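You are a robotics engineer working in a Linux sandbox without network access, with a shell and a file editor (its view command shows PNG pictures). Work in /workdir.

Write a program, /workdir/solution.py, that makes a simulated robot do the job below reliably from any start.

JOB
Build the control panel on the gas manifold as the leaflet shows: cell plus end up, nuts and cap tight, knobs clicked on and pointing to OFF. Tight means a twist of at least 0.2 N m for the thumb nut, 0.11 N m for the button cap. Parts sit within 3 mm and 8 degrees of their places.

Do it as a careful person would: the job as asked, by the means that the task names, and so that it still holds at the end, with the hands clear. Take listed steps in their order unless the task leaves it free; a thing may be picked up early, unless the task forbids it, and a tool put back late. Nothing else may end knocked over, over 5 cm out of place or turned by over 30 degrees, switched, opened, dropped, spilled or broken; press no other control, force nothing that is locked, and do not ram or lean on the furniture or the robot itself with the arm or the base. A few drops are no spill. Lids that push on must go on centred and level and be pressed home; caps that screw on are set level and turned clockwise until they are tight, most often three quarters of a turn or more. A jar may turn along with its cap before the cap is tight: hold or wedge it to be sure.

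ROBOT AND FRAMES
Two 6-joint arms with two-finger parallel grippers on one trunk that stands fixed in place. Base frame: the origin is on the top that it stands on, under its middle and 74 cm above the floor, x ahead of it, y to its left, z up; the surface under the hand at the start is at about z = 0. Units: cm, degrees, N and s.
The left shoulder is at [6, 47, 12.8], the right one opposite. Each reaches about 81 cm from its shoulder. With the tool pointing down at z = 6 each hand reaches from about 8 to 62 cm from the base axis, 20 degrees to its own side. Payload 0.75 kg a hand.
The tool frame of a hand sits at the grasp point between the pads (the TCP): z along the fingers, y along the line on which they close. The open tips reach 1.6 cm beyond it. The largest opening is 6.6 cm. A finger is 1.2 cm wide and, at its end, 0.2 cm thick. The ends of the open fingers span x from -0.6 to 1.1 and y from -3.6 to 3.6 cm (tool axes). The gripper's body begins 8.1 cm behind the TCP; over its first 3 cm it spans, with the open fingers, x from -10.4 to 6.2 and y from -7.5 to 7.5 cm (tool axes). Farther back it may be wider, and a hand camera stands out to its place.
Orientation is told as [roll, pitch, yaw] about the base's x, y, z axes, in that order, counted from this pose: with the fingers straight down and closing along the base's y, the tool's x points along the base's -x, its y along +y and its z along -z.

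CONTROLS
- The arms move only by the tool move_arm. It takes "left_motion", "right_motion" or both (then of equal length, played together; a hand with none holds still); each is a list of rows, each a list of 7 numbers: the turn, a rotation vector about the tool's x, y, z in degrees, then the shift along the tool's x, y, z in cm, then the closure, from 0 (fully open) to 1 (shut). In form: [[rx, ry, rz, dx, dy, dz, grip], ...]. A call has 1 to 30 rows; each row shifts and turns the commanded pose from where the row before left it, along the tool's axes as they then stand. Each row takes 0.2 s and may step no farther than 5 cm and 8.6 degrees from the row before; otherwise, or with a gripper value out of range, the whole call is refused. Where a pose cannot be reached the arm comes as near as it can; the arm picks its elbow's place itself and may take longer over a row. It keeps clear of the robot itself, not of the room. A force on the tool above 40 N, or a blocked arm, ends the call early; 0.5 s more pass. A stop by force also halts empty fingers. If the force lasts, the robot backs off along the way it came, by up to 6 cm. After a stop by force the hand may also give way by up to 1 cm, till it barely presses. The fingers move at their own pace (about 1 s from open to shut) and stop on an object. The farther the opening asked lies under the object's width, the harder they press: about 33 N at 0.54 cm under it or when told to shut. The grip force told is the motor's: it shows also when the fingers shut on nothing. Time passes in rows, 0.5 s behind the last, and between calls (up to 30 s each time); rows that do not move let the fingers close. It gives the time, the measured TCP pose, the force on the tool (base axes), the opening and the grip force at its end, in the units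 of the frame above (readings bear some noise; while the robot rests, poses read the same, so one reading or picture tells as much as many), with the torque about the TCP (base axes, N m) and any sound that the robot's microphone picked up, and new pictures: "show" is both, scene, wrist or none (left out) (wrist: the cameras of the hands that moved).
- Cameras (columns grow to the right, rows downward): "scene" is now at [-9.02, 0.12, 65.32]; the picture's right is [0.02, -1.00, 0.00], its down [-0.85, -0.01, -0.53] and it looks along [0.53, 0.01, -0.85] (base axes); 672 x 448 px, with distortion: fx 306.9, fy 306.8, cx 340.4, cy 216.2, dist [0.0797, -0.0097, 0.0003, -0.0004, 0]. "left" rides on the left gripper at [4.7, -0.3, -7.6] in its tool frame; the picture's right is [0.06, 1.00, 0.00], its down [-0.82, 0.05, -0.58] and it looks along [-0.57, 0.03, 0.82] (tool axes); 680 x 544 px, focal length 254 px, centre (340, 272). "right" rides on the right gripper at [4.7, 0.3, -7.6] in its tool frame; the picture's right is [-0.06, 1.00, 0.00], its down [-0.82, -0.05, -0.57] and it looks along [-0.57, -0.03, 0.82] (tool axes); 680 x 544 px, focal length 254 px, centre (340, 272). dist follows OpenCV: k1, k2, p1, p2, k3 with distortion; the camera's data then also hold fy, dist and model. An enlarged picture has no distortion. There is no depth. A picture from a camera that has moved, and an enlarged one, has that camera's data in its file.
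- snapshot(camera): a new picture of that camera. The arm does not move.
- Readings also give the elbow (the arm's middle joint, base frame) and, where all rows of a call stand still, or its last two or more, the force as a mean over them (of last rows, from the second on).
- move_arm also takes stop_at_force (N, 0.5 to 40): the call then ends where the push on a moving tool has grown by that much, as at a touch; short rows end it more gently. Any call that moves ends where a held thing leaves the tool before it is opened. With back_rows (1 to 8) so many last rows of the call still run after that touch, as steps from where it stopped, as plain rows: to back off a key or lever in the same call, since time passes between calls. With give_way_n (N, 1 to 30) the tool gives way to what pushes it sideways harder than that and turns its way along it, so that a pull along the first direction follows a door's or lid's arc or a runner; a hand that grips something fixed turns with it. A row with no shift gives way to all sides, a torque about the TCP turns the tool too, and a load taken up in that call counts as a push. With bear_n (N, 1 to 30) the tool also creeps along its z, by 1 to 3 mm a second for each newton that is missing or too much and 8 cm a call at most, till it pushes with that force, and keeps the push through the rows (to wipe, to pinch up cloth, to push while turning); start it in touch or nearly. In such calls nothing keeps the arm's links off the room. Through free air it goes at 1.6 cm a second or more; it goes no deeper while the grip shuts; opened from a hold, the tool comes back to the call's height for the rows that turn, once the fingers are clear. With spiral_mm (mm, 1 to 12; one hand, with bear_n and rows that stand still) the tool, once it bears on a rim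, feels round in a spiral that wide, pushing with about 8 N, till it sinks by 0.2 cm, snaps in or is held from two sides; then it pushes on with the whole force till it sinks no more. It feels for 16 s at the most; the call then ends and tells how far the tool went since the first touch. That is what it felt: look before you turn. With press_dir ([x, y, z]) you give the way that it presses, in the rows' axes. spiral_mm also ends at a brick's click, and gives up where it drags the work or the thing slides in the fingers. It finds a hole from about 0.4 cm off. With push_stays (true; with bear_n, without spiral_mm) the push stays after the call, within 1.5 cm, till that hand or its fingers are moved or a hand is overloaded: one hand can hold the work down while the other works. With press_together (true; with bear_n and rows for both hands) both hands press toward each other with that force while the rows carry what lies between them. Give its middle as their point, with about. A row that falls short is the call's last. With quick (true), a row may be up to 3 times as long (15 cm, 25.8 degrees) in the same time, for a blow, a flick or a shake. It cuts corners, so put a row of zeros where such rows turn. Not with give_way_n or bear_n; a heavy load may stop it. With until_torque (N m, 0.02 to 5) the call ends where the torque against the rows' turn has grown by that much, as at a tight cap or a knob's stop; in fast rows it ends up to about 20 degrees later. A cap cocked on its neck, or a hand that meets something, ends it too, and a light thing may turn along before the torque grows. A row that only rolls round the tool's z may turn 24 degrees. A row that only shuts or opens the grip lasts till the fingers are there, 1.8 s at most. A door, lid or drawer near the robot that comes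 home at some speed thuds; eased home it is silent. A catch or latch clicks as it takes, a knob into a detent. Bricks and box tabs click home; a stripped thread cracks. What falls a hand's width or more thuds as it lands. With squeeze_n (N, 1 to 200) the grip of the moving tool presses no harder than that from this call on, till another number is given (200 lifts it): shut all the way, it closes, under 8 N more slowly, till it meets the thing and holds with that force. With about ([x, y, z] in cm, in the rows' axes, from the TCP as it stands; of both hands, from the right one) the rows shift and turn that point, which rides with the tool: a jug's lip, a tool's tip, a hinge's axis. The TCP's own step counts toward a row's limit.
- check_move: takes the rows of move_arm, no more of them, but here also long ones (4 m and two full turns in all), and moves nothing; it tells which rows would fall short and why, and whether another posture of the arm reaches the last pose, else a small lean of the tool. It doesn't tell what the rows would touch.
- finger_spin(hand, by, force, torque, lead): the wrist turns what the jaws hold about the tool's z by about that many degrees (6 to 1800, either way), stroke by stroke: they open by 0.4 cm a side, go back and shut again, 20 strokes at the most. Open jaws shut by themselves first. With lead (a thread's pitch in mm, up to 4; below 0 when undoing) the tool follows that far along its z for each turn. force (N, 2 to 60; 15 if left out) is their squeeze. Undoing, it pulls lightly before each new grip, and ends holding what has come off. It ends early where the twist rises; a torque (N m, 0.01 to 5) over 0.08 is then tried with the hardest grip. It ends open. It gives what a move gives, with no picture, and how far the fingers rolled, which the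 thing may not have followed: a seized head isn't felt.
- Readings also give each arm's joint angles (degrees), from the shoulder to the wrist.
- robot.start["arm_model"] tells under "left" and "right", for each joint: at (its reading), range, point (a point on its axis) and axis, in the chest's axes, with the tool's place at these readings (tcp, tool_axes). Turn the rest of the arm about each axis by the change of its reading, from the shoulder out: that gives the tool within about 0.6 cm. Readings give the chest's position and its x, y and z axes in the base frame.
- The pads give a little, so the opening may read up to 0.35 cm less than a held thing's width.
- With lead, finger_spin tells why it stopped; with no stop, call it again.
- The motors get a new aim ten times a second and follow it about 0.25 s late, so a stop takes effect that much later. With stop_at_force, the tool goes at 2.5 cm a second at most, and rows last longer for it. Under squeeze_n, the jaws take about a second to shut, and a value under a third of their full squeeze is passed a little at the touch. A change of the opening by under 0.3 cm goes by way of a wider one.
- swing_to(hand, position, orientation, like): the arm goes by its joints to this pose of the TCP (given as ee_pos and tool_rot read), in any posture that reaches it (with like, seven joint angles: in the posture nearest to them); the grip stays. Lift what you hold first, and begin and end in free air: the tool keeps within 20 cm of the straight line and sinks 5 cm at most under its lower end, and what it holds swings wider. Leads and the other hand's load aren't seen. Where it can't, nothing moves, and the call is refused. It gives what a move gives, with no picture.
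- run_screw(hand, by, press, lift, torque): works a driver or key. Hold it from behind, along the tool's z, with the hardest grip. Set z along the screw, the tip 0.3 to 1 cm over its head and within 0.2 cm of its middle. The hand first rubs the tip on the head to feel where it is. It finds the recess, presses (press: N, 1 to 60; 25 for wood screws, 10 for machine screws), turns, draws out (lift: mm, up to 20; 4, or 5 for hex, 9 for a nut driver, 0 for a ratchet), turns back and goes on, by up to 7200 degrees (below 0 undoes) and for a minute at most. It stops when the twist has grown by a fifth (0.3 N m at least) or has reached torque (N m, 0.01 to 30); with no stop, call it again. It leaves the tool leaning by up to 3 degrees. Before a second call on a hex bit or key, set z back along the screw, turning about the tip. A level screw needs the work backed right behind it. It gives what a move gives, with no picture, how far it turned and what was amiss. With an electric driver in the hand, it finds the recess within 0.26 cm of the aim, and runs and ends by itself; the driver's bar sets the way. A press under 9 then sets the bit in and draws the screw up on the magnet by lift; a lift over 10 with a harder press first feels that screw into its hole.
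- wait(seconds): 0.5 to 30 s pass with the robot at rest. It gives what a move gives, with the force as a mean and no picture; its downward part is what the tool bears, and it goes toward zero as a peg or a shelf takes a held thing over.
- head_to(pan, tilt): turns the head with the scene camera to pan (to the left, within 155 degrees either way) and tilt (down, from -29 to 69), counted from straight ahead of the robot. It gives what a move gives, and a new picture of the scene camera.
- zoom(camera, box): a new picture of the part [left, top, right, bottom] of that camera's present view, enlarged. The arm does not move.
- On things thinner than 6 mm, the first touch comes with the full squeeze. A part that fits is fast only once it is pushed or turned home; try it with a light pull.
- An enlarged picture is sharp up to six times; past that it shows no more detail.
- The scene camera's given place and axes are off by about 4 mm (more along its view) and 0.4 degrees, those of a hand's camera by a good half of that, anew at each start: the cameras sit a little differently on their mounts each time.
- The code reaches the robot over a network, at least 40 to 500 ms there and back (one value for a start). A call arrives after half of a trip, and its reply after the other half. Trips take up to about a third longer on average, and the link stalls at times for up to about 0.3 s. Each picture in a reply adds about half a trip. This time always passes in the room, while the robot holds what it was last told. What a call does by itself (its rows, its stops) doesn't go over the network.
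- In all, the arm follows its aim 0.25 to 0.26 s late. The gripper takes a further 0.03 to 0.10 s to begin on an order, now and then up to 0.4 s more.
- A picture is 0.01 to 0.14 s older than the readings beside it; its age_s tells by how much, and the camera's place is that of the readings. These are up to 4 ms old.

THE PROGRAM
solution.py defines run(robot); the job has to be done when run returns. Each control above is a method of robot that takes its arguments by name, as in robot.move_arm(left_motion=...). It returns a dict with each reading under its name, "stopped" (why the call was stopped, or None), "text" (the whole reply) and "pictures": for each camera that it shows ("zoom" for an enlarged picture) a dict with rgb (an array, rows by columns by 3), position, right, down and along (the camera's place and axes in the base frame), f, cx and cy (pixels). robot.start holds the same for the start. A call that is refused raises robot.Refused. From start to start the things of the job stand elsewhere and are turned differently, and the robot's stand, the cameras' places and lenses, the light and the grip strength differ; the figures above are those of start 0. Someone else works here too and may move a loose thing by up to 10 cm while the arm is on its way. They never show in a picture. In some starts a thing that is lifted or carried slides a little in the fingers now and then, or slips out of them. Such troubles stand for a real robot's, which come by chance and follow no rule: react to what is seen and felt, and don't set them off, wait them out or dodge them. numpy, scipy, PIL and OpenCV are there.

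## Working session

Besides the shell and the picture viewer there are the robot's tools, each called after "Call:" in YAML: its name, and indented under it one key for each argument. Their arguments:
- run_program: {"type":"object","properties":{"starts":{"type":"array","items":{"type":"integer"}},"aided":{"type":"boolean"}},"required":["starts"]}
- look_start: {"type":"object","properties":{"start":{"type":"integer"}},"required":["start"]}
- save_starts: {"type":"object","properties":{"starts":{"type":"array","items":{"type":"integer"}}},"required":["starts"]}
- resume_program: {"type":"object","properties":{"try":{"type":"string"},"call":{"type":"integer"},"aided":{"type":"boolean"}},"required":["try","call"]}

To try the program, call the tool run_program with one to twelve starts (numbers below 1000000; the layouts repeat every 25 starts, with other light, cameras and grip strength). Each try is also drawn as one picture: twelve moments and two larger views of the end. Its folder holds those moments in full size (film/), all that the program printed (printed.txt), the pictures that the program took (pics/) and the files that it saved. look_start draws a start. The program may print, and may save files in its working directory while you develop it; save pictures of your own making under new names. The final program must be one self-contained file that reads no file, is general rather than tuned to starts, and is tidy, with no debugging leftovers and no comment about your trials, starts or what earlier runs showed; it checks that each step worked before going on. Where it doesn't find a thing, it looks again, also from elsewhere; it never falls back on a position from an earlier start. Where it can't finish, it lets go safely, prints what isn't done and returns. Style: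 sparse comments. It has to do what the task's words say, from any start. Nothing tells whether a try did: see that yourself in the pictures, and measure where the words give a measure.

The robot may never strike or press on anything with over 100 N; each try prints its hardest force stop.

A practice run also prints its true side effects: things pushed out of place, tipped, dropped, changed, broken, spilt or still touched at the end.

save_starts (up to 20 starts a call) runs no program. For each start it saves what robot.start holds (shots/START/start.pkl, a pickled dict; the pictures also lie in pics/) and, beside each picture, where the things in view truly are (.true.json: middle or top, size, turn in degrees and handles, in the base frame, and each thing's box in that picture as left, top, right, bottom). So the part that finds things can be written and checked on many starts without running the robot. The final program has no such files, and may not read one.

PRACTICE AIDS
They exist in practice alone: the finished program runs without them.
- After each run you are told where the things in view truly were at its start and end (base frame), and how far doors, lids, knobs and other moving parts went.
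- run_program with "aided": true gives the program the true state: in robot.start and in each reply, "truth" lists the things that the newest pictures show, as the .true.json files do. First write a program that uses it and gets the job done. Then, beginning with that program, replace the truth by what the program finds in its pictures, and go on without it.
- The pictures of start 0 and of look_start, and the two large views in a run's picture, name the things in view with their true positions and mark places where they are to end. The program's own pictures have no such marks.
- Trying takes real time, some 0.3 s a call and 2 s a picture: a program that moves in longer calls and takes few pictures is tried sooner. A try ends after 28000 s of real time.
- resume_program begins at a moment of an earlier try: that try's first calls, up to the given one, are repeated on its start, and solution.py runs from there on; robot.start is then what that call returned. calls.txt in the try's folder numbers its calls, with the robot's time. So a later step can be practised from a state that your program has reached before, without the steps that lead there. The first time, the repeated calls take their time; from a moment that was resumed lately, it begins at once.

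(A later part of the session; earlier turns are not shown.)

Call:
run_program:
  starts: [0,1,2,3,4,5,6,7,8,9,10,11]

```text
start 0: the program ran to its end; ended at 3763 s after 1672 calls; force stops 0; side effects: none; picture: runs/020_start0/film.png
truly, at the start (base frame, cm): panel fascia middle [14.6, -3.3, 0.9], turned -97.0 degrees; gas valve middle [29.7, -10.2, 2.6], turned 29.0 degrees; dial ring middle [48.1, -1.5, 0.6], turned -49.0 degrees; gas valve middle [45.7, -28.6, 2.6], turned -113.0 degrees; dial ring middle [28.7, 38.8, 0.6], turned 140.0 degrees; gas valve middle [48.4, -10.0, 2.6], turned -171.0 degrees; dial ring middle [59.1, 33.2, 0.6], turned -121.0 degrees; gas valve middle [42.1, -38.2, 2.6], turned -78.0 degrees; dial ring middle [17.1, 22.0, 0.6], turned 159.0 degrees; igniter cell middle [52.5, -39.4, 2.5], turned 121.0 degrees; valve knob middle [48.1, 19.9, 1.3], turned -12.0 degrees; valve knob middle [45.3, 45.2, 1.3], turned -44.0 degrees; valve knob middle [46.7, 33.0, 1.3], turned 67.0 degrees; valve knob middle [35.0, 26.2, 1.3], turned -170.0 degrees; thumb nut middle [48.4, -16.6, 0.9], turned 50.0 degrees; thumb nut middle [30.5, -44.3, 0.9], turned -135.0 degrees
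truly, at the end (base frame, cm): panel fascia middle [40.2, -0.1, 4.5], turned -90.0 degrees; dial ring middle [40.2, -6.8, 6.0], turned -99.0 degrees; dial ring middle [40.2, 13.6, 6.0], turned 114.0 degrees; dial ring middle [40.4, -0.1, 6.0], turned -121.0 degrees; dial ring middle [40.2, 6.7, 6.0], turned 104.0 degrees; igniter cell middle [40.2, -13.5, 4.7], turned 138.0 degrees; valve knob middle [40.3, 0.0, 7.3], turned -89.0 degrees; valve knob middle [40.3, 6.7, 7.3], turned -91.0 degrees; valve knob middle [40.2, -6.9, 7.3], turned -89.0 degrees; valve knob middle [40.2, 13.5, 7.3], turned -86.0 degrees; thumb nut middle [40.2, -18.9, 6.3], turned -175.0 degrees; thumb nut middle [40.2, 18.5, 6.3], turned 0.0 degrees; button cap middle [59.2, -36.6, 1.2], turned 138.0 degrees
Setback: the thumb nut is not in its place.
Setback: stopped in row 6 (left hand): the held thing left the tool; the commanded pose is now the measured one.
Setback: the thumb nut is not where it was.
Setback: the grip missed the dial ring.
Setback: stopped in row 5 (right hand): the force on the tool changed by as much as was asked; the commanded pose now lies on the row's line, as far along as the tool got.
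Setback: the cell is not in its place.
Setback: no cell is in sight.
Setback: no cell is in sight.
Setback: no cell is in sight.
Setback: no cell is in sight.
Setback: no cell is in sight.
Setback: no cell is in sight.
Setback: no cell is in sight.
Not fitted: 1 x cell, 1 x button cap.

start 1: the program ran to its end; ended at 936 s after 610 calls; force stops 0; side effects: none; picture: runs/020_start1/film.png
truly, at the start (base frame, cm): panel fascia middle [11.2, 14.5, 0.9], turned -84.0 degrees; gas valve middle [45.8, -12.5, 2.6], turned -96.0 degrees; dial ring middle [48.7, 38.7, 0.6], turned -172.0 degrees; gas valve middle [47.4, -37.0, 2.6], turned 30.0 degrees; dial ring middle [41.1, 39.9, 0.6], turned 180.0 degrees; gas valve middle [38.8, 2.8, 2.6], turned 31.0 degrees; dial ring middle [39.2, 48.2, 0.6], turned -28.0 degrees; gas valve middle [22.7, 5.2, 2.6], turned 177.0 degrees; dial ring middle [41.8, 28.7, 0.6], turned 117.0 degrees; igniter cell middle [46.7, 8.9, 2.5], turned 91.0 degrees; valve knob middle [20.5, 13.4, 1.3], turned 55.0 degrees; valve knob middle [31.9, 37.2, 1.3], turned 122.0 degrees; valve knob middle [26.2, 48.2, 1.3], turned 118.0 degrees; valve knob middle [59.9, 37.8, 1.3], turned 39.0 degrees; thumb nut middle [13.3, -10.9, 0.9], turned -174.0 degrees; thumb nut middle [51.2, -29.2, 0.9], turned -163.0 degrees
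truly, at the end (base frame, cm): panel fascia middle [35.1, 4.9, 4.5], turned -90.0 degrees; gas valve middle [35.9, 18.6, 4.7], turned -88.0 degrees; dial ring middle [48.7, 38.7, 0.6], turned -172.0 degrees; gas valve middle [36.0, 5.0, 4.7], turned -89.0 degrees; dial ring middle [41.1, 39.9, 0.6], turned 180.0 degrees; gas valve middle [35.8, -1.9, 4.7], turned -90.0 degrees; dial ring middle [39.2, 48.2, 0.6], turned -28.0 degrees; gas valve middle [35.9, 11.7, 4.7], turned -90.0 degrees; dial ring middle [41.8, 28.7, 0.6], turned 117.0 degrees; igniter cell middle [46.7, 8.9, 2.5], turned 91.0 degrees; valve knob middle [20.5, 13.4, 1.3], turned 55.0 degrees; valve knob middle [31.9, 37.2, 1.3], turned 122.0 degrees; valve knob middle [26.2, 48.2, 1.3], turned 118.0 degrees; valve knob middle [59.9, 37.8, 1.3], turned 39.0 degrees; thumb nut middle [25.5, -13.4, 1.2], turned -120.0 degrees; thumb nut middle [35.2, -13.9, 6.3], turned 178.0 degrees
Setback: the thumb nut does not get tight.
Not fitted: 1 x thumb nut, 4 x dial ring, 4 x knob, 1 x cell, 1 x button cap.

start 2: the program ran to its end; ended at 2838 s after 1369 calls; force stops 0; side effects: none; picture: runs/020_start2/film.png
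truly, at the start (base frame, cm): panel fascia middle [17.9, 4.8, 0.9], turned -90.0 degrees; gas valve middle [40.4, 11.3, 2.6], turned 53.0 degrees; dial ring middle [39.5, 26.1, 0.6], turned -177.0 degrees; gas valve middle [6.5, -29.3, 2.6], turned -166.0 degrees; dial ring middle [19.0, 43.7, 0.6], turned 134.0 degrees; gas valve middle [24.6, -15.1, 2.6], turned 45.0 degrees; dial ring middle [3.3, 24.9, 0.6], turned 11.0 degrees; gas valve middle [8.4, -16.1, 2.6], turned 171.0 degrees; dial ring middle [44.1, 35.3, 0.6], turned 57.0 degrees; igniter cell middle [32.6, -27.8, 2.5], turned 88.0 degrees; valve knob middle [9.4, 16.2, 1.3], turned 158.0 degrees; valve knob middle [21.9, 52.3, 1.3], turned -128.0 degrees; valve knob middle [32.7, 33.8, 1.3], turned 83.0 degrees; valve knob middle [24.7, 18.1, 1.3], turned -12.0 degrees; thumb nut middle [41.0, -5.8, 0.9], turned -71.0 degrees; thumb nut middle [30.2, -39.5, 0.9], turned 11.0 degrees
truly, at the end (base frame, cm): panel fascia middle [30.2, 4.9, 4.5], turned -90.0 degrees; dial ring middle [30.3, -1.9, 6.0], turned 154.0 degrees; dial ring middle [30.2, 18.6, 6.0], turned 105.0 degrees; dial ring middle [30.2, 5.0, 6.0], turned 44.0 degrees; dial ring middle [30.3, 11.8, 6.0], turned 27.0 degrees; igniter cell middle [30.2, -8.4, 4.7], turned 115.0 degrees; valve knob middle [30.2, 11.7, 7.3], turned -89.0 degrees; valve knob middle [30.2, 18.5, 7.3], turned -90.0 degrees; valve knob middle [30.2, 4.9, 7.3], turned -89.0 degrees; valve knob middle [30.2, -1.9, 7.3], turned -89.0 degrees; thumb nut middle [30.2, 23.5, 6.3], turned 68.0 degrees; thumb nut middle [30.2, -13.9, 6.3], turned 152.0 degrees; button cap middle [37.5, -14.0, 1.2], turned -129.0 degrees; valves carton middle [60.2, -39.2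, 6.0], turned -91.0 degrees; polish carton middle [60.2, -70.9, 6.5], turned -88.0 degrees
Setback: the cell is not in its place.
Setback: no cell is in sight.
Setback: no cell is in sight.
Setback: no cell is in sight.
Setback: no cell is in sight.
Setback: no cell is in sight.
Setback: no cell is in sight.
Setback: no cell is in sight.
Setback: no cell is in sight.
Not fitted: 1 x cell, 1 x button cap.

start 3: the program ran to its end; ended at 3014 s after 1530 calls; force stops 0; side effects: none; picture: runs/020_start3/film.png
truly, at the start (base frame, cm): panel fascia middle [16.7, -7.2, 0.9], turned -89.0 degrees; gas valve middle [7.1, -26.0, 2.6], turned 1.0 degrees; dial ring middle [40.0, 39.4, 0.6], turned 93.0 degrees; gas valve middle [49.6, -44.8, 2.6], turned -11.0 degrees; dial ring middle [26.4, 34.1, 0.6], turned 13.0 degrees; gas valve middle [34.1, -11.8, 2.6], turned 156.0 degrees; dial ring middle [45.5, 17.6, 0.6], turned -80.0 degrees; gas valve middle [29.7, -47.8, 2.6], turned 113.0 degrees; dial ring middle [12.5, 27.4, 0.6], turned 58.0 degrees; igniter cell middle [38.4, -9.0, 2.5], turned -6.0 degrees; valve knob middle [11.9, 19.8, 1.3], turned -45.0 degrees; valve knob middle [17.1, 37.4, 1.3], turned 161.0 degrees; valve knob middle [39.3, 31.0, 1.3], turned -169.0 degrees; valve knob middle [54.3, 26.5, 1.3], turned -3.0 degrees; thumb nut middle [38.6, -4.0, 0.9], turned 12.0 degrees; thumb nut middle [39.6, -16.0, 0.9], turned -115.0 degrees
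truly, at the end (base frame, cm): panel fascia middle [30.3, -5.2, 4.5], turned -90.0 degrees; dial ring middle [30.2, -5.1, 6.0], turned 0.0 degrees; dial ring middle [30.3, 1.7, 6.0], turned -68.0 degrees; dial ring middle [30.3, -11.9, 6.0], turned -46.0 degrees; dial ring middle [30.3, 8.6, 6.0], turned 62.0 degrees; igniter cell middle [30.2, -18.5, 4.7], turned -8.0 degrees; valve knob middle [30.2, 8.6, 7.3], turned -90.0 degrees; valve knob middle [30.3, -11.9, 7.3], turned -89.0 degrees; valve knob middle [30.3, -5.1, 7.3], turned -91.0 degrees; valve knob middle [30.2, 1.7, 7.4], turned -90.0 degrees; thumb nut middle [30.2, 13.5, 6.3], turned -138.0 degrees; thumb nut middle [30.2, -23.9, 6.3], turned -42.0 degrees; button cap middle [37.9, -44.8, 1.2], turned -82.0 degrees; valves carton middle [60.2, -49.2, 6.0], turned -91.0 degrees
Setback: left hand out of reach, approached as far as the arm can.
Setback: the cell is not in its place.
Setback: no cell is in sight.
Setback: no cell is in sight.
Setback: no cell is in sight.
Setback: no cell is in sight.
Setback: no cell is in sight.
Setback: no cell is in sight.
Setback: no cell is in sight.
Setback: no cell is in sight.
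Not fitted: 1 x cell, 1 x button cap.

start 4: the program ran to its end; ended at 3282 s after 1682 calls; force stops 0; side effects: none; picture: runs/020_start4/film.png
truly, at the start (base frame, cm): panel fascia middle [18.3, 2.9, 0.9], turned -73.0 degrees; gas valve middle [45.7, -37.0, 2.6], turned 91.0 degrees; dial ring middle [11.0, 29.0, 0.6], turned 61.0 degrees; gas valve middle [18.6, -31.8, 2.6], turned -140.0 degrees; dial ring middle [22.7, 44.6, 0.6], turned 9.0 degrees; gas valve middle [51.8, -35.8, 2.6], turned -1.0 degrees; dial ring middle [44.1, 25.8, 0.6], turned -89.0 degrees; gas valve middle [30.2, -41.8, 2.6], turned 170.0 degrees; dial ring middle [41.2, 47.3, 0.6], turned 171.0 degrees; igniter cell middle [55.6, -43.2, 2.5], turned 88.0 degrees; valve knob middle [47.1, 17.9, 1.3], turned -38.0 degrees; valve knob middle [31.4, 25.7, 1.3], turned -72.0 degrees; valve knob middle [53.2, 43.0, 1.3], turned 115.0 degrees; valve knob middle [48.5, 11.1, 1.3], turned -2.0 degrees; thumb nut middle [48.8, -15.2, 0.9], turned 153.0 degrees; thumb nut middle [48.8, -4.1, 0.9], turned 177.0 degrees
truly, at the end (base frame, cm): panel fascia middle [40.3, -0.2, 4.5], turned -90.0 degrees; dial ring middle [40.3, 6.8, 6.0], turned 120.0 degrees; dial ring middle [40.3, 13.5, 6.0], turned -43.0 degrees; dial ring middle [40.2, -6.8, 6.0], turned -55.0 degrees; dial ring middle [40.3, -0.1, 6.0], turned 136.0 degrees; igniter cell middle [40.2, -13.5, 4.7], turned 138.0 degrees; valve knob middle [40.3, -0.1, 7.3], turned -88.0 degrees; valve knob middle [40.3, 6.7, 7.3], turned -89.0 degrees; valve knob middle [40.3, 13.5, 7.3], turned -91.0 degrees; valve knob middle [40.2, -6.9, 7.3], turned -92.0 degrees; thumb nut middle [40.2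, -18.9, 6.3], turned -117.0 degrees; thumb nut middle [40.2, 18.5, 6.3], turned -48.0 degrees; button cap middle [64.7, -28.9, 1.2], turned 77.0 degrees
Setback: stopped in row 2 (left hand): the arm was blocked (hand on something outside); the commanded pose is now the measured one.
Setback: the cell is not in its place.
Setback: no cell is in sight.
Setback: no cell is in sight.
Setback: no cell is in sight.
Setback: no cell is in sight.
Setback: no cell is in sight.
Setback: no cell is in sight.
Setback: no cell is in sight.
Setback: no cell is in sight.
Not fitted: 1 x cell, 1 x button cap.

start 5: the program ran to its end; ended at 1480 s after 1001 calls; force stops 0; side effects: none; picture: runs/020_start5/film.png
truly, at the start (base frame, cm): panel fascia middle [20.8, -6.3, 0.9], turned -95.0 degrees; gas valve middle [21.0, -49.0, 1.2], turned 175.0 degrees; dial ring middle [8.2, 13.5, 0.6], turned 89.0 degrees; gas valve middle [39.3, -30.6, 2.6], turned 8.0 degrees; dial ring middle [35.1, 32.2, 0.6], turned -148.0 degrees; gas valve middle [45.2, -38.7, 2.6], turned 134.0 degrees; dial ring middle [25.6, 38.6, 0.6], turned -141.0 degrees; gas valve middle [54.5, -39.9, 2.6], turned -62.0 degrees; dial ring middle [49.5, 25.9, 0.6], turned 118.0 degrees; igniter cell middle [45.1, 4.3, 2.5], turned 133.0 degrees; valve knob middle [27.9, 27.6, 1.3], turned 179.0 degrees; valve knob middle [52.4, 34.0, 1.3], turned -5.0 degrees; valve knob middle [15.8, 25.7, 1.3], turned 81.0 degrees; valve knob middle [34.8, 23.6, 1.3], turned -152.0 degrees; thumb nut middle [15.7, -37.4, 0.9], turned -100.0 degrees; thumb nut middle [43.3, -6.0, 0.9], turned 129.0 degrees
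truly, at the end (base frame, cm): panel fascia middle [35.1, -5.1, 4.5], turned -90.0 degrees; dial ring middle [35.2, -5.1, 6.0], turned 119.0 degrees; dial ring middle [35.2, 1.7, 6.0], turned -179.0 degrees; dial ring middle [35.2, 8.5, 6.0], turned -165.0 degrees; dial ring middle [35.2, -11.9, 6.0], turned 117.0 degrees; valve knob middle [35.2, -11.9, 7.3], turned -88.0 degrees; valve knob middle [35.2, -5.1, 7.3], turned -89.0 degrees; valve knob middle [35.2, 1.7, 7.3], turned -90.0 degrees; valve knob middle [35.2, 8.6, 7.3], turned -91.0 degrees; thumb nut middle [35.2, 13.5, 6.3], turned 84.0 degrees; thumb nut middle [35.2, -23.9, 6.3], turned 85.0 degrees; button cap middle [35.2, -18.5, 7.0], turned -6.0 degrees; valves carton middle [65.2, -49.2, 6.0], turned -91.0 degrees
Setback: stopped in row 1 (left hand): the force on the tool changed by as much as was asked; the commanded pose now lies on the row's line, as far along as the tool got.
The panel is built.

start 6: the program ran to its end; ended at 3617 s after 1737 calls; force stops 1, the hardest at 40 N; side effects: none; picture: runs/020_start6/film.png
truly, at the start (base frame, cm): panel fascia middle [25.8, 2.8, 0.9], turned -89.0 degrees; gas valve middle [6.4, -28.9, 2.6], turned 117.0 degrees; dial ring middle [13.1, 31.5, 0.6], turned 99.0 degrees; gas valve middle [43.6, -5.4, 2.6], turned 66.0 degrees; dial ring middle [42.5, 27.2, 0.6], turned -116.0 degrees; gas valve middle [35.9, -39.3, 2.6], turned -117.0 degrees; dial ring middle [44.5, 10.3, 0.6], turned 114.0 degrees; gas valve middle [24.5, -35.5, 1.9], turned -15.0 degrees; dial ring middle [30.8, 31.1, 0.6], turned 51.0 degrees; igniter cell middle [12.2, -6.8, 2.5], turned -146.0 degrees; valve knob middle [45.3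, 35.8, 1.3], turned -109.0 degrees; valve knob middle [47.1, 49.0, 1.3], turned 105.0 degrees; valve knob middle [14.6, 22.8, 1.3], turned 126.0 degrees; valve knob middle [54.3, 39.5, 1.3], turned -111.0 degrees; thumb nut middle [51.4, -27.1, 0.9], turned 113.0 degrees; thumb nut middle [37.7, -21.3, 0.9], turned 33.0 degrees
truly, at the end (base frame, cm): panel fascia middle [35.1, 4.9, 4.5], turned -90.0 degrees; dial ring middle [35.2, 5.0, 6.0], turned -116.0 degrees; dial ring middle [35.2, -1.9, 6.0], turned 89.0 degrees; dial ring middle [35.1, 11.7, 6.0], turned 147.0 degrees; dial ring middle [35.1, 18.5, 6.0], turned 84.0 degrees; igniter cell middle [35.2, -8.5, 4.7], turned 150.0 degrees; valve knob middle [35.1, 11.8, 7.3], turned -93.0 degrees; valve knob middle [35.2, 5.0, 7.3], turned -89.0 degrees; valve knob middle [35.2, -1.9, 7.3], turned -88.0 degrees; valve knob middle [35.2, 18.5, 7.3], turned -92.0 degrees; thumb nut middle [35.2, 23.5, 6.3], turned -105.0 degrees; thumb nut middle [35.2, -13.9, 6.3], turned 115.0 degrees; button cap middle [45.0, 2.3, 1.2], turned -20.0 degrees; valves carton middle [65.2, -39.2, 6.0], turned -91.0 degrees
Setback: the valve did not stay where it was put.
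Setback: the thumb nut is not in its place.
Setback: stopped in row 4 (left hand): the held thing left the tool; the commanded pose is now the measured one.
Setback: the thumb nut is not in its place.
Setback: stopped in row 4 (left hand): the held thing left the tool; the commanded pose is now the measured one.
Setback: left hand out of reach, approached as far as the arm can.
Setback: stopped in row 8 (left hand): the force on the tool passed its limit at 40 N (the readings are from after the stop); the commanded pose is now the measured one.
Setback: the cell is not in its place.
Setback: no cell is in sight.
Setback: no cell is in sight.
Setback: no cell is in sight.
Setback: no cell is in sight.
Setback: no cell is in sight.
Setback: no cell is in sight.
Setback: no cell is in sight.
Setback: no cell is in sight.
Not fitted: 1 x cell, 1 x button cap.

start 7: the program ran to its end; ended at 3940 s after 1845 calls; force stops 1, the hardest at 40 N; side effects: none; picture: runs/020_start7/film.png
truly, at the start (base frame, cm): panel fascia middle [17.5, -1.4, 0.9], turned -82.0 degrees; gas valve middle [47.9, 0.5, 2.6], turned 115.0 degrees; dial ring middle [51.2, 47.9, 0.6], turned -135.0 degrees; gas valve middle [30.3, -5.4, 2.6], turned 11.0 degrees; dial ring middle [57.9, 21.9, 0.6], turned 40.0 degrees; gas valve middle [30.1, -41.8, 2.6], turned 136.0 degrees; dial ring middle [17.7, 26.8, 0.6], turned -134.0 degrees; gas valve middle [49.2, -18.4, 2.6], turned -85.0 degrees; dial ring middle [29.3, 21.0, 0.6], turned -115.0 degrees; igniter cell middle [36.0, 3.6, 2.5], turned 110.0 degrees; valve knob middle [36.0, 31.8, 1.3], turned 18.0 degrees; valve knob middle [19.4, 36.7, 1.3], turned 22.0 degrees; valve knob middle [51.2, 30.8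, 1.3], turned -124.0 degrees; valve knob middle [28.1, 33.1, 1.3], turned -51.0 degrees; thumb nut middle [39.5, -43.2, 0.9], turned 70.0 degrees; thumb nut middle [28.7, -12.7, 0.9], turned -18.0 degrees
truly, at the end (base frame, cm): panel fascia middle [40.2, -0.1, 4.5], turned -90.0 degrees; dial ring middle [40.2, -6.8, 6.0], turned 67.0 degrees; dial ring middle [40.2, 0.0, 6.0], turned -87.0 degrees; dial ring middle [40.2, 6.8, 6.0], turned -165.0 degrees; dial ring middle [40.2, 13.5, 6.0], turned -112.0 degrees; igniter cell middle [40.2, -13.4, 4.7], turned 134.0 degrees; valve knob middle [40.2, 6.7, 7.3], turned -92.0 degrees; valve knob middle [40.2, 0.0, 7.3], turned -89.0 degrees; valve knob middle [40.1, 13.6, 7.3], turned -90.0 degrees; valve knob middle [40.2, -6.8, 7.3], turned -92.0 degrees; thumb nut middle [40.2, -18.9, 6.3], turned -169.0 degrees; thumb nut middle [40.2, 18.5, 6.3], turned 111.0 degrees; button cap middle [15.2, -34.6, 1.2], turned -168.0 degrees
Setback: stopped in row 3 (left hand): the force on the tool changed by as much as was asked; the commanded pose now lies on the row's line, as far along as the tool got.
Setback: stopped in row 7 (left hand): the force on the tool passed its limit at 40 N (the readings are from after the stop); the commanded pose is now the measured one.
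Setback: the knob does not sit well in the hand.
Setback: the knob is not where it was.
Setback: the knob does not sit well in the hand.
Setback: the knob does not sit well in the hand.
Setback: the knob has slid in the hand.
Setback: the knob does not sit well in the hand.
Setback: the knob is not where it was.
Setback: the cell is not in its place.
Setback: no cell is in sight.
Setback: no cell is in sight.
Setback: no cell is in sight.
Setback: no cell is in sight.
Setback: no cell is in sight.
Setback: no cell is in sight.
Setback: no cell is in sight.
Setback: no cell is in sight.
Not fitted: 1 x cell, 1 x button cap.

start 8: the program ran to its end; ended at 3441 s after 1637 calls; force stops 0; side effects: none; picture: runs/020_start8/film.png
truly, at the start (base frame, cm): panel fascia middle [27.9, -0.2, 0.9], turned -90.0 degrees; gas valve middle [17.4, -5.7, 2.6], turned -104.0 degrees; dial ring middle [19.3, 4.3, 0.6], turned 3.0 degrees; gas valve middle [49.0, -10.7, 2.6], turned 134.0 degrees; dial ring middle [34.5, 27.2, 0.6], turned 154.0 degrees; gas valve middle [11.9, -10.0, 2.6], turned 170.0 degrees; dial ring middle [19.9, 12.0, 0.6], turned 76.0 degrees; gas valve middle [21.7, -21.8, 1.2], turned 24.0 degrees; dial ring middle [42.9, 26.8, 0.6], turned -28.0 degrees; igniter cell middle [37.2, -41.6, 2.5], turned -19.0 degrees; valve knob middle [59.3, 35.2, 1.3], turned -46.0 degrees; valve knob middle [52.1, 34.9, 1.3], turned 76.0 degrees; valve knob middle [50.2, 16.9, 1.3], turned -12.0 degrees; valve knob middle [26.4, 31.5, 1.3], turned 123.0 degrees; thumb nut middle [34.8, -13.8, 0.9], turned -116.0 degrees; thumb nut middle [61.3, -25.1, 0.9], turned 168.0 degrees
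truly, at the end (base frame, cm): panel fascia middle [40.2, -0.2, 4.5], turned -90.0 degrees; dial ring middle [40.1, -6.8, 6.0], turned -9.0 degrees; dial ring middle [40.2, 13.5, 6.0], turned 94.0 degrees; dial ring middle [40.2, 6.8, 6.0], turned 81.0 degrees; dial ring middle [40.2, -0.1, 6.0], turned -173.0 degrees; igniter cell middle [40.2, -13.5, 4.7], turned 60.0 degrees; valve knob middle [40.2, 13.5, 7.3], turned -89.0 degrees; valve knob middle [40.2, 6.8, 7.3], turned -89.0 degrees; valve knob middle [40.3, -0.1, 7.3], turned -88.0 degrees; valve knob middle [40.2, -6.9, 7.3], turned -90.0 degrees; thumb nut middle [40.2, -18.9, 6.3], turned 9.0 degrees; thumb nut middle [40.2, 18.5, 6.3], turned -70.0 degrees; button cap middle [43.8, -34.9, 1.2], turned 138.0 degrees
Setback: stopped in row 10 (left hand): the held thing left the tool; the commanded pose is now the measured one.
Setback: the dial ring is not where it was.
Setback: the dial ring is not where it was.
Setback: the cell is not in its place.
Setback: no cell is in sight.
Setback: no cell is in sight.
Setback: no cell is in sight.
Setback: no cell is in sight.
Setback: no cell is in sight.
Setback: no cell is in sight.
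Setback: no cell is in sight.
Setback: no cell is in sight.
Not fitted: 1 x cell, 1 x button cap.

start 9: the program ran to its end; ended at 1872 s after 1123 calls; force stops 1, the hardest at 43 N; side effects: none; picture: runs/020_start9/film.png
truly, at the start (base frame, cm): panel fascia middle [14.0, -5.7, 0.9], turned 91.0 degrees; gas valve middle [23.8, -21.0, 2.6], turned 18.0 degrees; dial ring middle [29.9, 18.6, 0.6], turned 133.0 degrees; gas valve middle [55.6, -35.5, 2.6], turned -96.0 degrees; dial ring middle [31.8, 35.3, 0.6], turned -107.0 degrees; gas valve middle [47.6, -11.6, 2.6], turned -70.0 degrees; dial ring middle [62.9, 37.1, 0.6], turned -109.0 degrees; gas valve middle [55.8, -40.4, 2.6], turned 85.0 degrees; dial ring middle [48.3, 25.4, 0.6], turned 67.0 degrees; igniter cell middle [49.3, -16.9, 2.5], turned -11.0 degrees; valve knob middle [50.7, 1.0, 1.3], turned 85.0 degrees; valve knob middle [47.2, 7.7, 1.3], turned -165.0 degrees; valve knob middle [37.5, 24.8, 1.3], turned -4.0 degrees; valve knob middle [43.9, 43.1, 1.3], turned 120.0 degrees; thumb nut middle [28.4, -1.7, 0.9], turned -16.0 degrees; thumb nut middle [27.7, -10.9, 0.9], turned 142.0 degrees
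truly, at the end (base frame, cm): panel fascia middle [40.2, -0.1, 4.5], turned -90.0 degrees; dial ring middle [40.2, 6.8, 6.0], turned 97.0 degrees; gas valve middle [40.8, -0.1, 4.7], turned -92.0 degrees; dial ring middle [40.1, -0.1, 6.0], turned -115.0 degrees; dial ring middle [40.2, -6.8, 6.0], turned 1.0 degrees; gas valve middle [40.9, 13.6, 4.7], turned -90.0 degrees; dial ring middle [40.2, 13.6, 6.0], turned -54.0 degrees; igniter cell middle [49.3, -16.9, 2.5], turned -11.0 degrees; valve knob middle [40.3, -6.8, 7.4], turned -91.0 degrees; valve knob middle [47.2, 7.7, 1.3], turned -165.0 degrees; valve knob middle [40.1, 6.8, 7.3], turned -91.0 degrees; valve knob middle [40.2, 13.6, 7.3], turned -90.0 degrees; thumb nut middle [40.2, 18.5, 6.3], turned 156.0 degrees; thumb nut middle [40.2, -18.9, 6.3], turned -132.0 degrees; button cap middle [41.9, -43.4, 1.2], turned -120.0 degrees
Setback: the valve does not sit well in the hand.
Setback: the thumb nut is not in its place.
Setback: stopped in row 5 (left hand): the held thing left the tool; the commanded pose is now the measured one.
Setback: stopped in row 5 (left hand): the held thing left the tool; the commanded pose is now the measured one.
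Setback: the thumb nut is not in its place.
Setback: stopped in row 6 (left hand): the held thing left the tool; the commanded pose is now the measured one.
Setback: stopped in row 4 (left hand): the held thing left the tool; the commanded pose is now the measured one.
Setback: stopped in row 25 (left hand): the force on the tool passed its limit at 43 N (the readings are from after the stop); the commanded pose is now the measured one.
Setback: the dial ring is not where it was.
Setback: the knob is not where it was.
Setback: no knob can be taken.
Setback: no knob can be taken.
Setback: no knob can be taken.
Setback: no knob can be taken.
Setback: no knob can be taken.
Setback: no knob can be taken.
Setback: no knob can be taken.
Setback: no knob can be taken.
Setback: no knob can be taken.
Not fitted: 1 x knob, 1 x cell, 1 x button cap.

start 10: the program ran to its end; ended at 3605 s after 1594 calls; force stops 0; side effects: none; picture: runs/020_start10/film.png
truly, at the start (base frame, cm): panel fascia middle [23.8, 1.9, 0.9], turned -86.0 degrees; gas valve middle [32.5, -41.0, 2.6], turned -165.0 degrees; dial ring middle [16.6, 33.7, 0.6], turned 95.0 degrees; gas valve middle [22.5, -39.1, 2.6], turned 175.0 degrees; dial ring middle [43.8, 32.3, 0.6], turned -89.0 degrees; gas valve middle [15.0, -19.3, 2.6], turned -67.0 degrees; dial ring middle [46.9, 1.4, 0.6], turned 172.0 degrees; gas valve middle [37.8, -40.2, 2.6], turned -78.0 degrees; dial ring middle [24.7, 27.4, 0.6], turned -130.0 degrees; igniter cell middle [34.0, -18.8, 2.5], turned 26.0 degrees; valve knob middle [49.0, 19.0, 1.3], turned 124.0 degrees; valve knob middle [29.4, 38.9, 1.3], turned -165.0 degrees; valve knob middle [50.8, 42.4, 1.3], turned -22.0 degrees; valve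 knob middle [56.9, 30.1, 1.3], turned 120.0 degrees; thumb nut middle [47.9, -12.4, 0.9], turned 90.0 degrees; thumb nut middle [48.3, -34.2, 0.9], turned 151.0 degrees
truly, at the end (base frame, cm): panel fascia middle [40.2, -0.2, 4.5], turned -90.0 degrees; dial ring middle [40.3, -0.2, 6.0], turned -115.0 degrees; dial ring middle [40.3, 6.8, 6.0], turned -147.0 degrees; dial ring middle [40.3, -6.8, 6.0], turned 37.0 degrees; dial ring middle [40.2, 13.6, 6.0], turned -135.0 degrees; igniter cell middle [40.2, -13.4, 4.7], turned 63.0 degrees; valve knob middle [40.3, -6.8, 7.3], turned -90.0 degrees; valve knob middle [40.2, 13.6, 7.3], turned -89.0 degrees; valve knob middle [40.2, 6.7, 7.3], turned -89.0 degrees; valve knob middle [40.3, -0.1, 7.3], turned -90.0 degrees; thumb nut middle [40.2, -18.9, 6.3], turned 54.0 degrees; thumb nut middle [40.2, 18.5, 6.3], turned 47.0 degrees; button cap middle [49.9, -5.0, 1.2], turned -19.0 degrees
Setback: the dial ring did not stay where it was put.
Setback: left hand out of reach, approached as far as the arm can.
Setback: the cell is not in its place.
Setback: no cell is in sight.
Setback: no cell is in sight.
Setback: no cell is in sight.
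Setback: no cell is in sight.
Setback: no cell is in sight.
Setback: no cell is in sight.
Setback: no cell is in sight.
Setback: no cell is in sight.
Not fitted: 1 x cell, 1 x button cap.

start 11: the program ran to its end; ended at 1525 s after 954 calls; force stops 1, the hardest at 49 N; side effects: none; picture: runs/020_start11/film.png
truly, at the start (base frame, cm): panel fascia middle [22.6, 5.5, 0.9], turned -86.0 degrees; gas valve middle [11.6, -2.2, 2.6], turned -135.0 degrees; dial ring middle [36.4, 30.9, 0.6], turned 168.0 degrees; gas valve middle [9.4, -10.6, 2.6], turned -15.0 degrees; dial ring middle [31.3, 38.8, 0.6], turned 25.0 degrees; gas valve middle [45.2, -36.7, 2.6], turned -151.0 degrees; dial ring middle [44.8, 36.9, 0.6], turned -154.0 degrees; gas valve middle [43.0, -11.2, 2.6], turned 106.0 degrees; dial ring middle [10.5, 32.5, 0.6], turned 59.0 degrees; igniter cell middle [7.3, -29.1, 2.5], turned -86.0 degrees; valve knob middle [18.0, 34.1, 1.3], turned 162.0 degrees; valve knob middle [57.7, 37.6, 1.3], turned 6.0 degrees; valve knob middle [43.2, 19.7, 1.3], turned 114.0 degrees; valve knob middle [25.8, 46.2, 1.3], turned -11.0 degrees; thumb nut middle [40.4, -18.0, 0.9], turned 47.0 degrees; thumb nut middle [33.0, -39.3, 0.9], turned -96.0 degrees
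truly, at the end (base frame, cm): panel fascia middle [35.3, 4.8, 4.5], turned -90.0 degrees; dial ring middle [35.2, 5.0, 6.0], turned -160.0 degrees; dial ring middle [35.2, 18.6, 6.0], turned -9.0 degrees; dial ring middle [35.2, -1.9, 6.0], turned -179.0 degrees; gas valve middle [35.9, 11.7, 4.7], turned -90.0 degrees; dial ring middle [35.3, 11.8, 6.0], turned 91.0 degrees; valve knob middle [35.2, 18.6, 7.3], turned -90.0 degrees; valve knob middle [35.2, 5.0, 7.3], turned -89.0 degrees; valve knob middle [35.2, 11.7, 7.3], turned -90.0 degrees; valve knob middle [35.2, -1.9, 7.3], turned -90.0 degrees; thumb nut middle [35.2, 23.5, 6.3], turned -23.0 degrees; thumb nut middle [35.2, -13.9, 6.3], turned 20.0 degrees; button cap middle [35.2, -8.5, 7.0], turned -93.0 degrees; valves carton middle [65.2, -39.2, 6.0], turned -91.0 degrees
Setback: the dial ring does not sit well in the hand.
Setback: stopped in row 2 (left hand): the force on the tool passed its limit at 49 N (the readings are from after the stop); the commanded pose is now the measured one.
The panel is built.
```

```bash
cd /workdir; ls; ls dev; ls runs | tail -20; wc -l dev/p*.py
```

```text
__pycache__
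dev
pics
runs
shots
solution.py
start0
Ms.pkl
ba0.py
bak1
dbg.py
devlib.py
dims.py
e1.py
e2.py
e3.py
e4.py
e5.py
e6.py
e7.py
fd.py
fing.py
fitdims.py
fitparts.py
kin.pkl
kin.py
kin2.py
mk.sh
mont.py
old_bench.txt
p1_geom.py
p2_shapes.py
p3_parts.py
p4_fit.py
p5_kin.py
p6_arm.py
p70_calib.py
p71_find.py
p8_plan.py
p90_bench.py
p95_job.py
t1.py
t10.py
t11.py
t2.py
t3.py
t4.py
t5.py
t6.py
t7.py
t8.py
t9.py
x0.py
018_start5
018_start6
018_start7
018_start8
018_start9
019_start0
019_start3
019_start6
020_start0
020_start1
020_start10
020_start11
020_start2
020_start3
020_start4
020_start5
020_start6
020_start7
020_start8
020_start9
   91 dev/p1_geom.py
  207 dev/p2_shapes.py
  113 dev/p3_parts.py
  216 dev/p4_fit.py
   57 dev/p5_kin.py
  271 dev/p6_arm.py
   55 dev/p70_calib.py
  165 dev/p71_find.py
  149 dev/p8_plan.py
  350 dev/p90_bench.py
  259 dev/p95_job.py
 1933 total
```

```bash
cd /workdir/dev; cat p95_job.py
```

```text
# ---------------------------------------------------------------- the job

class Step:
    """A step of the leaflet.

    Heights count from the part's place: at `entry` it first meets its guides, under `home` it is in,
    and it is not lowered past `floor`. A thread is the twist asked for and the strokes that it takes.
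    """

    def __init__(self, kind, places, entry, home, push, lean_cost, floor=-0.5, thread=None):
        self.kind, self.places, self.entry, self.home = kind, [flat_pose(0, y, z) for y, z in places], entry, home
        self.push, self.lean_cost, self.floor, self.thread = push, lean_cost, floor, thread


STEPS = (Step(VALVE, [(y, 2.1) for y in SEATS], 1.2, 0.3, 10, 1.5),
         Step(FASCIA, [(0, FASCIA_TOP - FASCIA.height)], 1.9, 0.3, 7, 4),
         Step(NUT, [(y, FASCIA_TOP) for y in STUDS], 1.4, 1.05, 6, 1e4, thread=(0.2, 8)),
         Step(RING, [(y, FASCIA_TOP) for y in SEATS], 0.7, 0.3, 6, 1.5),
         Step(KNOB, [(y, 5.98) for y in SEATS], 1.35, 0.3, 12, 3),
         Step(CELL, [(TUBE, 1.9)], 4.65, 2.0, 7, 1.5, floor=1.45),
         Step(CAP, [(TUBE, 5.65)], 1.3, 0.75, 6, 1e4, thread=(0.11, 4)))
TRIES_PER_PART = 9


class Job(Bench):
    def __init__(self, robot):
        super().__init__(robot)
        self.setbacks, self.random, self.finished = 0, np.random.default_rng(0), None

    def open_places(self, step):
        return [T for T in step.places
                if not any(thing.kind is step.kind and norm(thing.T[:3, 3] - T[:3, 3]) < 1 for thing in self.fitted)]

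    def sites(self, step):
        """The step's open places, turned in all the ways that the part may sit."""
        return np.array([T @ flat_pose(0, 0, 0, yaw) for T in self.open_places(step)
                         for yaw in range(0, 1 if step.kind.turns else 360, 30)])

    def goals(self, step):
        return shifted(self.manifold, max(0, step.floor) * Z) @ self.sites(step)

    def site_under(self, step, T, height):
        """The open place that a part at T sits on, at most so high over it, or None."""
        for site in self.open_places(step):
            local = inv(self.manifold @ site) @ T
            tilt = norm(turn_of(local)) if step.kind.turns else angle_between(local[:3, 2], Z)
            if norm(local[:2, 3]) < 0.3 and local[2, 3] < height and tilt < 8:
                return site
        return None

    def boxed_in(self, thing):
        """Whether the finished panel would leave no good way to take the part."""
        x, y, _ = np.abs(apply(inv(self.manifold), thing.middle))
        if thing.kind is FASCIA or thing.score >= 9 or x > 11 or y > 29:
            return False
        return grasp_costs(self.finished, thing.T, grasps_for(thing, False), 0.5).min() > 4

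    def next_leg(self, step):
        """The part to move next and the way: first any that would get boxed in, last any that hems in the one needed."""
        boxed = [thing for thing in self.loose if self.boxed_in(thing)]
        needed = sorted((thing for thing in self.loose if thing.kind is step.kind), key=lambda thing: -thing.score)
        hemming = [thing for thing in self.loose if any(0 < norm(thing.middle - other.middle) < 7 for other in needed)]
        for thing in sorted(boxed, key=lambda thing: thing.kind is not step.kind) + needed + hemming:
            own = next(other for other in STEPS if other.kind is thing.kind)
            direct = own is step and (thing.upright or thing.kind is not KNOB)
            if self.open_places(own) and (direct or thing.kind is not FASCIA):
                leg = plan(self.terrain(thing), thing, self.goals(own), own.lean_cost,
                           lambda shape: self.random.uniform(0, 0.3 * min(self.setbacks, 4), shape), direct)
                if leg:
                    return thing, leg
        raise Trouble(f'no {step.kind.name} ' + ('can be taken' if needed else 'is in sight'))

    def sight_site(self, arm, site):
        """Where a place on the manifold lies, as the hand's camera sees it."""
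        guess = self.manifold @ site
        view = self.hand_view(arm, apply(guess, Z), max(12, 3 * arm.load.kind.radius), panel=False)
        view.cover.append((arm.load.kind.shape, view.tool @ arm.load.T))
        shape, scale = Shape((self.assembly(), inv(site))), view.scale_at(guess[:3, 3])
        start = search(view, shape, grid(guess, [0.35, 0.35, 0, 0, 0, 0], [0.05] * 6), 3, 0.15)[0]
        fit = refine([view], shape, start, [0.2, 0.2, 0.1, 0.3, 0.3, 0.4], max(3, 0.12 * scale), 0.12, guess)
        self.note('site', view, [(shape, fit.T)], round(fit.share, 2), gap(fit.T, guess))
        if fit.share < 0.4:
            raise Trouble('the manifold does not look as it should')
        return fit.T

    def line_up(self, arm, site, height):
        """Brings the held part to `height` over its place, and gives the place as seen."""
        load = arm.load
        tool = self.manifold @ site @ inv(load.T)
        aside = -8 * self.manifold[:3, 0] if load.kind is FASCIA else -(load.kind.radius + 0.8) * unit(tool[:3, 0] * (1, 1, 0))
        clear = self.assembly().cloud(0.6)[:, 2].max() + 1.2 - site[2, 3]
        self.travel(arm, arm.raised(shifted(tool, aside), clear), speed=14)
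        self.look_in_hand(arm)
        seen = self.sight_site(arm, site)
        arm.move(arm.raised(seen @ inv(load.T), clear), shifted(seen @ inv(load.T), height * Z), speed=4)
        self.look_in_hand(arm)
        goal = shifted(seen @ inv(load.T), height * Z)
        arm.trim(goal, load.T[:3, 3], side=0.1, height=0.4, spin=0.2 if load.kind is FASCIA else 1.0)
        return seen

    def height_over(self, arm, seen):
        self.look_in_hand(arm, needed=False)
        return gap(arm.tool @ arm.load.T, seen)[2]

    def press_home(self, arm, step, seen):
        """Lowers the held part into its place, and tells whether it went in."""
        arm.heard.clear()
        self.lower(arm, seen, step.entry, step.floor, step.push)
        if not arm.clicked and self.height_over(arm, seen) > step.home:
            arm.feel_for_hole(step.push, 3)
            self.lower(arm, seen, np.inf, step.floor, step.push)
        if step.kind is KNOB and not arm.clicked:
            self.lower(arm, seen, np.inf, step.floor, 19)
        self.note('inserted', None, None, step.kind.name, gap(arm.tool @ arm.load.T, seen), arm.heard)
        return arm.clicked or self.height_over(arm, seen) < step.home

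    def insert(self, arm, step):
        """Puts the held part into the open place that suits the hand best; gives that place, and the same as seen."""
        costs = self.costs_for_load(arm, self.goals(step), min(step.lean_cost, 10))
        if step.thread:
            costs += arm.joints_for(self.goals(step) @ inv(arm.load.T))[:, 5] / 150
        if not np.isfinite(costs.min()):
            raise Trouble(f'the {step.kind.name} has slid in the hand')
        site = self.sites(step)[costs.argmin()]
        for _ in range(3):
            seen = self.line_up(arm, site, step.entry + 0.6)
            if step.thread and angle_between(arm.load.T[:3, 2], -Z) > 6:
                raise Trouble(f'the {step.kind.name} has slid in the hand')
            if self.press_home(arm, step, seen):
                return site, seen
            arm.move(arm.raised(arm.tool, step.entry + 1 - gap(arm.tool @ arm.load.T, seen)[2]), speed=3, free=False)
        raise Trouble(f'the {step.kind.name} does not go in')

    def tighten(self, arm, step, seen):
        """Screws the held part down stroke by stroke, and tightens it with the hardest grip."""
        torque, strokes = step.thread
        arm.relax()
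        arm.load = None
        for stroke in range(2 * strokes):
            resists = arm.roll(150 - arm.aim[5], 15, until_torque=0.12) or arm.twist > 0.16 or stroke >= strokes
            self.note('stroke', None, None, stroke, round(arm.q[5]), round(arm.twist, 2), bool(resists), apply(arm.tool, Z) - seen[:3, 3], arm.width)
            arm.set_width(arm.grasp.width + 0.9)
            arm.roll((-60 if resists else -150) - arm.aim[5], 23)
            upright = swing(arm.tool[:3, 2], -seen[:3, 2]) @ arm.tool[:3, :3]
            arm.trim(pose(apply(seen, (arm.grasp.T[2, 3] + 0.2) * Z), upright), Z, side=0.1, tilt=1.5, spin=10)
            arm.set_width(0, 200 if resists else 15)
            if not arm.holds(arm.grasp):
                break
            if resists and self.wrench(arm, torque):
                return
        raise Trouble(f'the {step.kind.name} does not get tight')

    def wrench(self, arm, torque):
        """Turns on in small steps, and tells whether the twist was borne; the wrist's friction shows in the readings."""
        borne, last = 0.0, 0.0
        for _ in range(25):
            arm.roll(3, 4)
            borne, last = max(borne, min(last, arm.twist)), arm.twist
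            if borne > torque + 0.22:
                break
        self.note('wrench', None, None, 3 * _ + 3, round(borne, 2), arm.heard)
        return borne > torque + 0.13

    def check_fitted(self, arm, step, site, seen):
        """Makes sure that the part sits in its place: from where the hand is, or else from several sides."""
        kind = step.kind
        view = self.hand_view(arm, apply(seen, kind.middle), 2 * kind.radius + 5)
        fits = [settle(view, kind, shifted(seen, h * Z), [0.1, 0.1, 0.4, 1, 1, 5], 0.25) for h in (0, 0.4)]
        fit = max(fits, key=lambda f: f.share)
        miss = gap(fit.T, seen)
        self.note('fitted', view, [(kind.shape, fit.T)], kind.name, round(fit.share, 2), miss)
        if fit.share < 0.6 or norm(miss[:2]) > 0.25 or miss[2] > 0.35 or norm(miss[3:]) > 6:
            thing = self.locate(kind, apply(seen, kind.middle))
            if not thing or self.site_under(step, thing.T, 0.35) is None:
                raise Trouble(f'the {kind.name} is not in its place')
            self.loose.remove(thing)
        self.fitted.append(Thing(kind, site))

    def advance(self, step):
        """Takes a part one leg on its way."""
        self.last_spot = None
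        for thing in self.loose if step.kind is not KNOB and not step.thread else ():
            site = self.site_under(step, thing.T, 0.3) if thing.kind is step.kind else None
            if site is not None:
                self.loose.remove(thing)
                return self.fitted.append(Thing(step.kind, site))
        thing, leg = self.next_leg(step)
        arm = self.use(self.arms[leg.hand])
        self.note('PLAN', None, None, thing.kind.name, arm.side, thing.middle, round(thing.T[2, 2], 1), '->', None if leg.stop is None else (leg.stop[:3, 3], round(leg.stop[2, 2], 1)), 'cost %.1f' % leg.cost, 'width', leg.grasp.width, 'lean %.0f' % angle_between((thing.T @ leg.grasp.T)[:3, 2], -Z))
        thing.score += 1
        if not self.grip(arm, thing, leg.grasp):
            return
        site = self.site_under(step, thing.T, step.entry - 0.3) if thing.kind is step.kind else None
        if site is not None:
            seen = pose((*thing.T[:2, 3], site[2, 3]), swing(thing.T[:3, 2], Z) @ thing.T[:3, :3])
            self.press_home(arm, step, seen)
        else:
            arm.move(arm.raised(arm.tool, 2.0), speed=6)
            self.look_in_hand(arm)
            if leg.stop is not None:
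                return self.set_down(arm, leg.stop)
            site, seen = self.insert(arm, step)
        if step.thread:
            self.tighten(arm, step, seen)
        self.let_go(arm)
        self.check_fitted(arm, step, site, seen)

    def get_ready(self):
        """Frees the hands and takes stock."""
        self.withdraw()
        if self.finished is None:
            self.set_up()
            parts = [(step.kind.shape, self.manifold @ T) for step in STEPS for T in step.places]
            self.finished = Terrain(parts, self.ground)
        self.survey()
        for kind in COUNTS:
            if self.lacking(kind) > 0:
                self.hunt(kind)

    def withdraw(self):
        for arm in sorted(self.arms, key=lambda arm: abs(arm.tool[1, 3] - SHOULDER_Y[arm.side]), reverse=True):
            if arm.load or arm.tool[2, 3] < 20:
                self.last_spot = self.terrain().hit(apply(arm.tool, (0, 0, -8)), -Z) if self.last_spot is None else self.last_spot
                self.free_hand(arm)
            self.park(arm)

    def build(self, ready=False):
        for step in STEPS:
            tries = 0
            while left := len(self.open_places(step)):
                if tries >= TRIES_PER_PART + 2 * (step is STEPS[0]):
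                    return
                try:
                    if not ready:
                        self.get_ready()
                    ready = True
                    self.advance(step)
                except (Trouble, self.robot.Refused) as trouble:
                    print(f'Setback: {trouble}.')
                    self.note('TROUBLE', None, None, trouble)
                    self.setbacks, ready = self.setbacks + 1, False
                tries = tries + 1 if len(self.open_places(step)) == left else 0

    def finish(self):
        for _ in range(3):
            try:
                self.withdraw()
                break
            except (Trouble, self.robot.Refused) as trouble:
                print(f'Setback while withdrawing: {trouble}.')
        left = [f'{len(self.open_places(step))} x {step.kind.name}' for step in STEPS if self.open_places(step)]
        print('Not fitted: ' + ', '.join(left) + '.' if left else 'The panel is built.')


def run(robot):
    job = Job(robot)
    job.build()
    job.finish()
```

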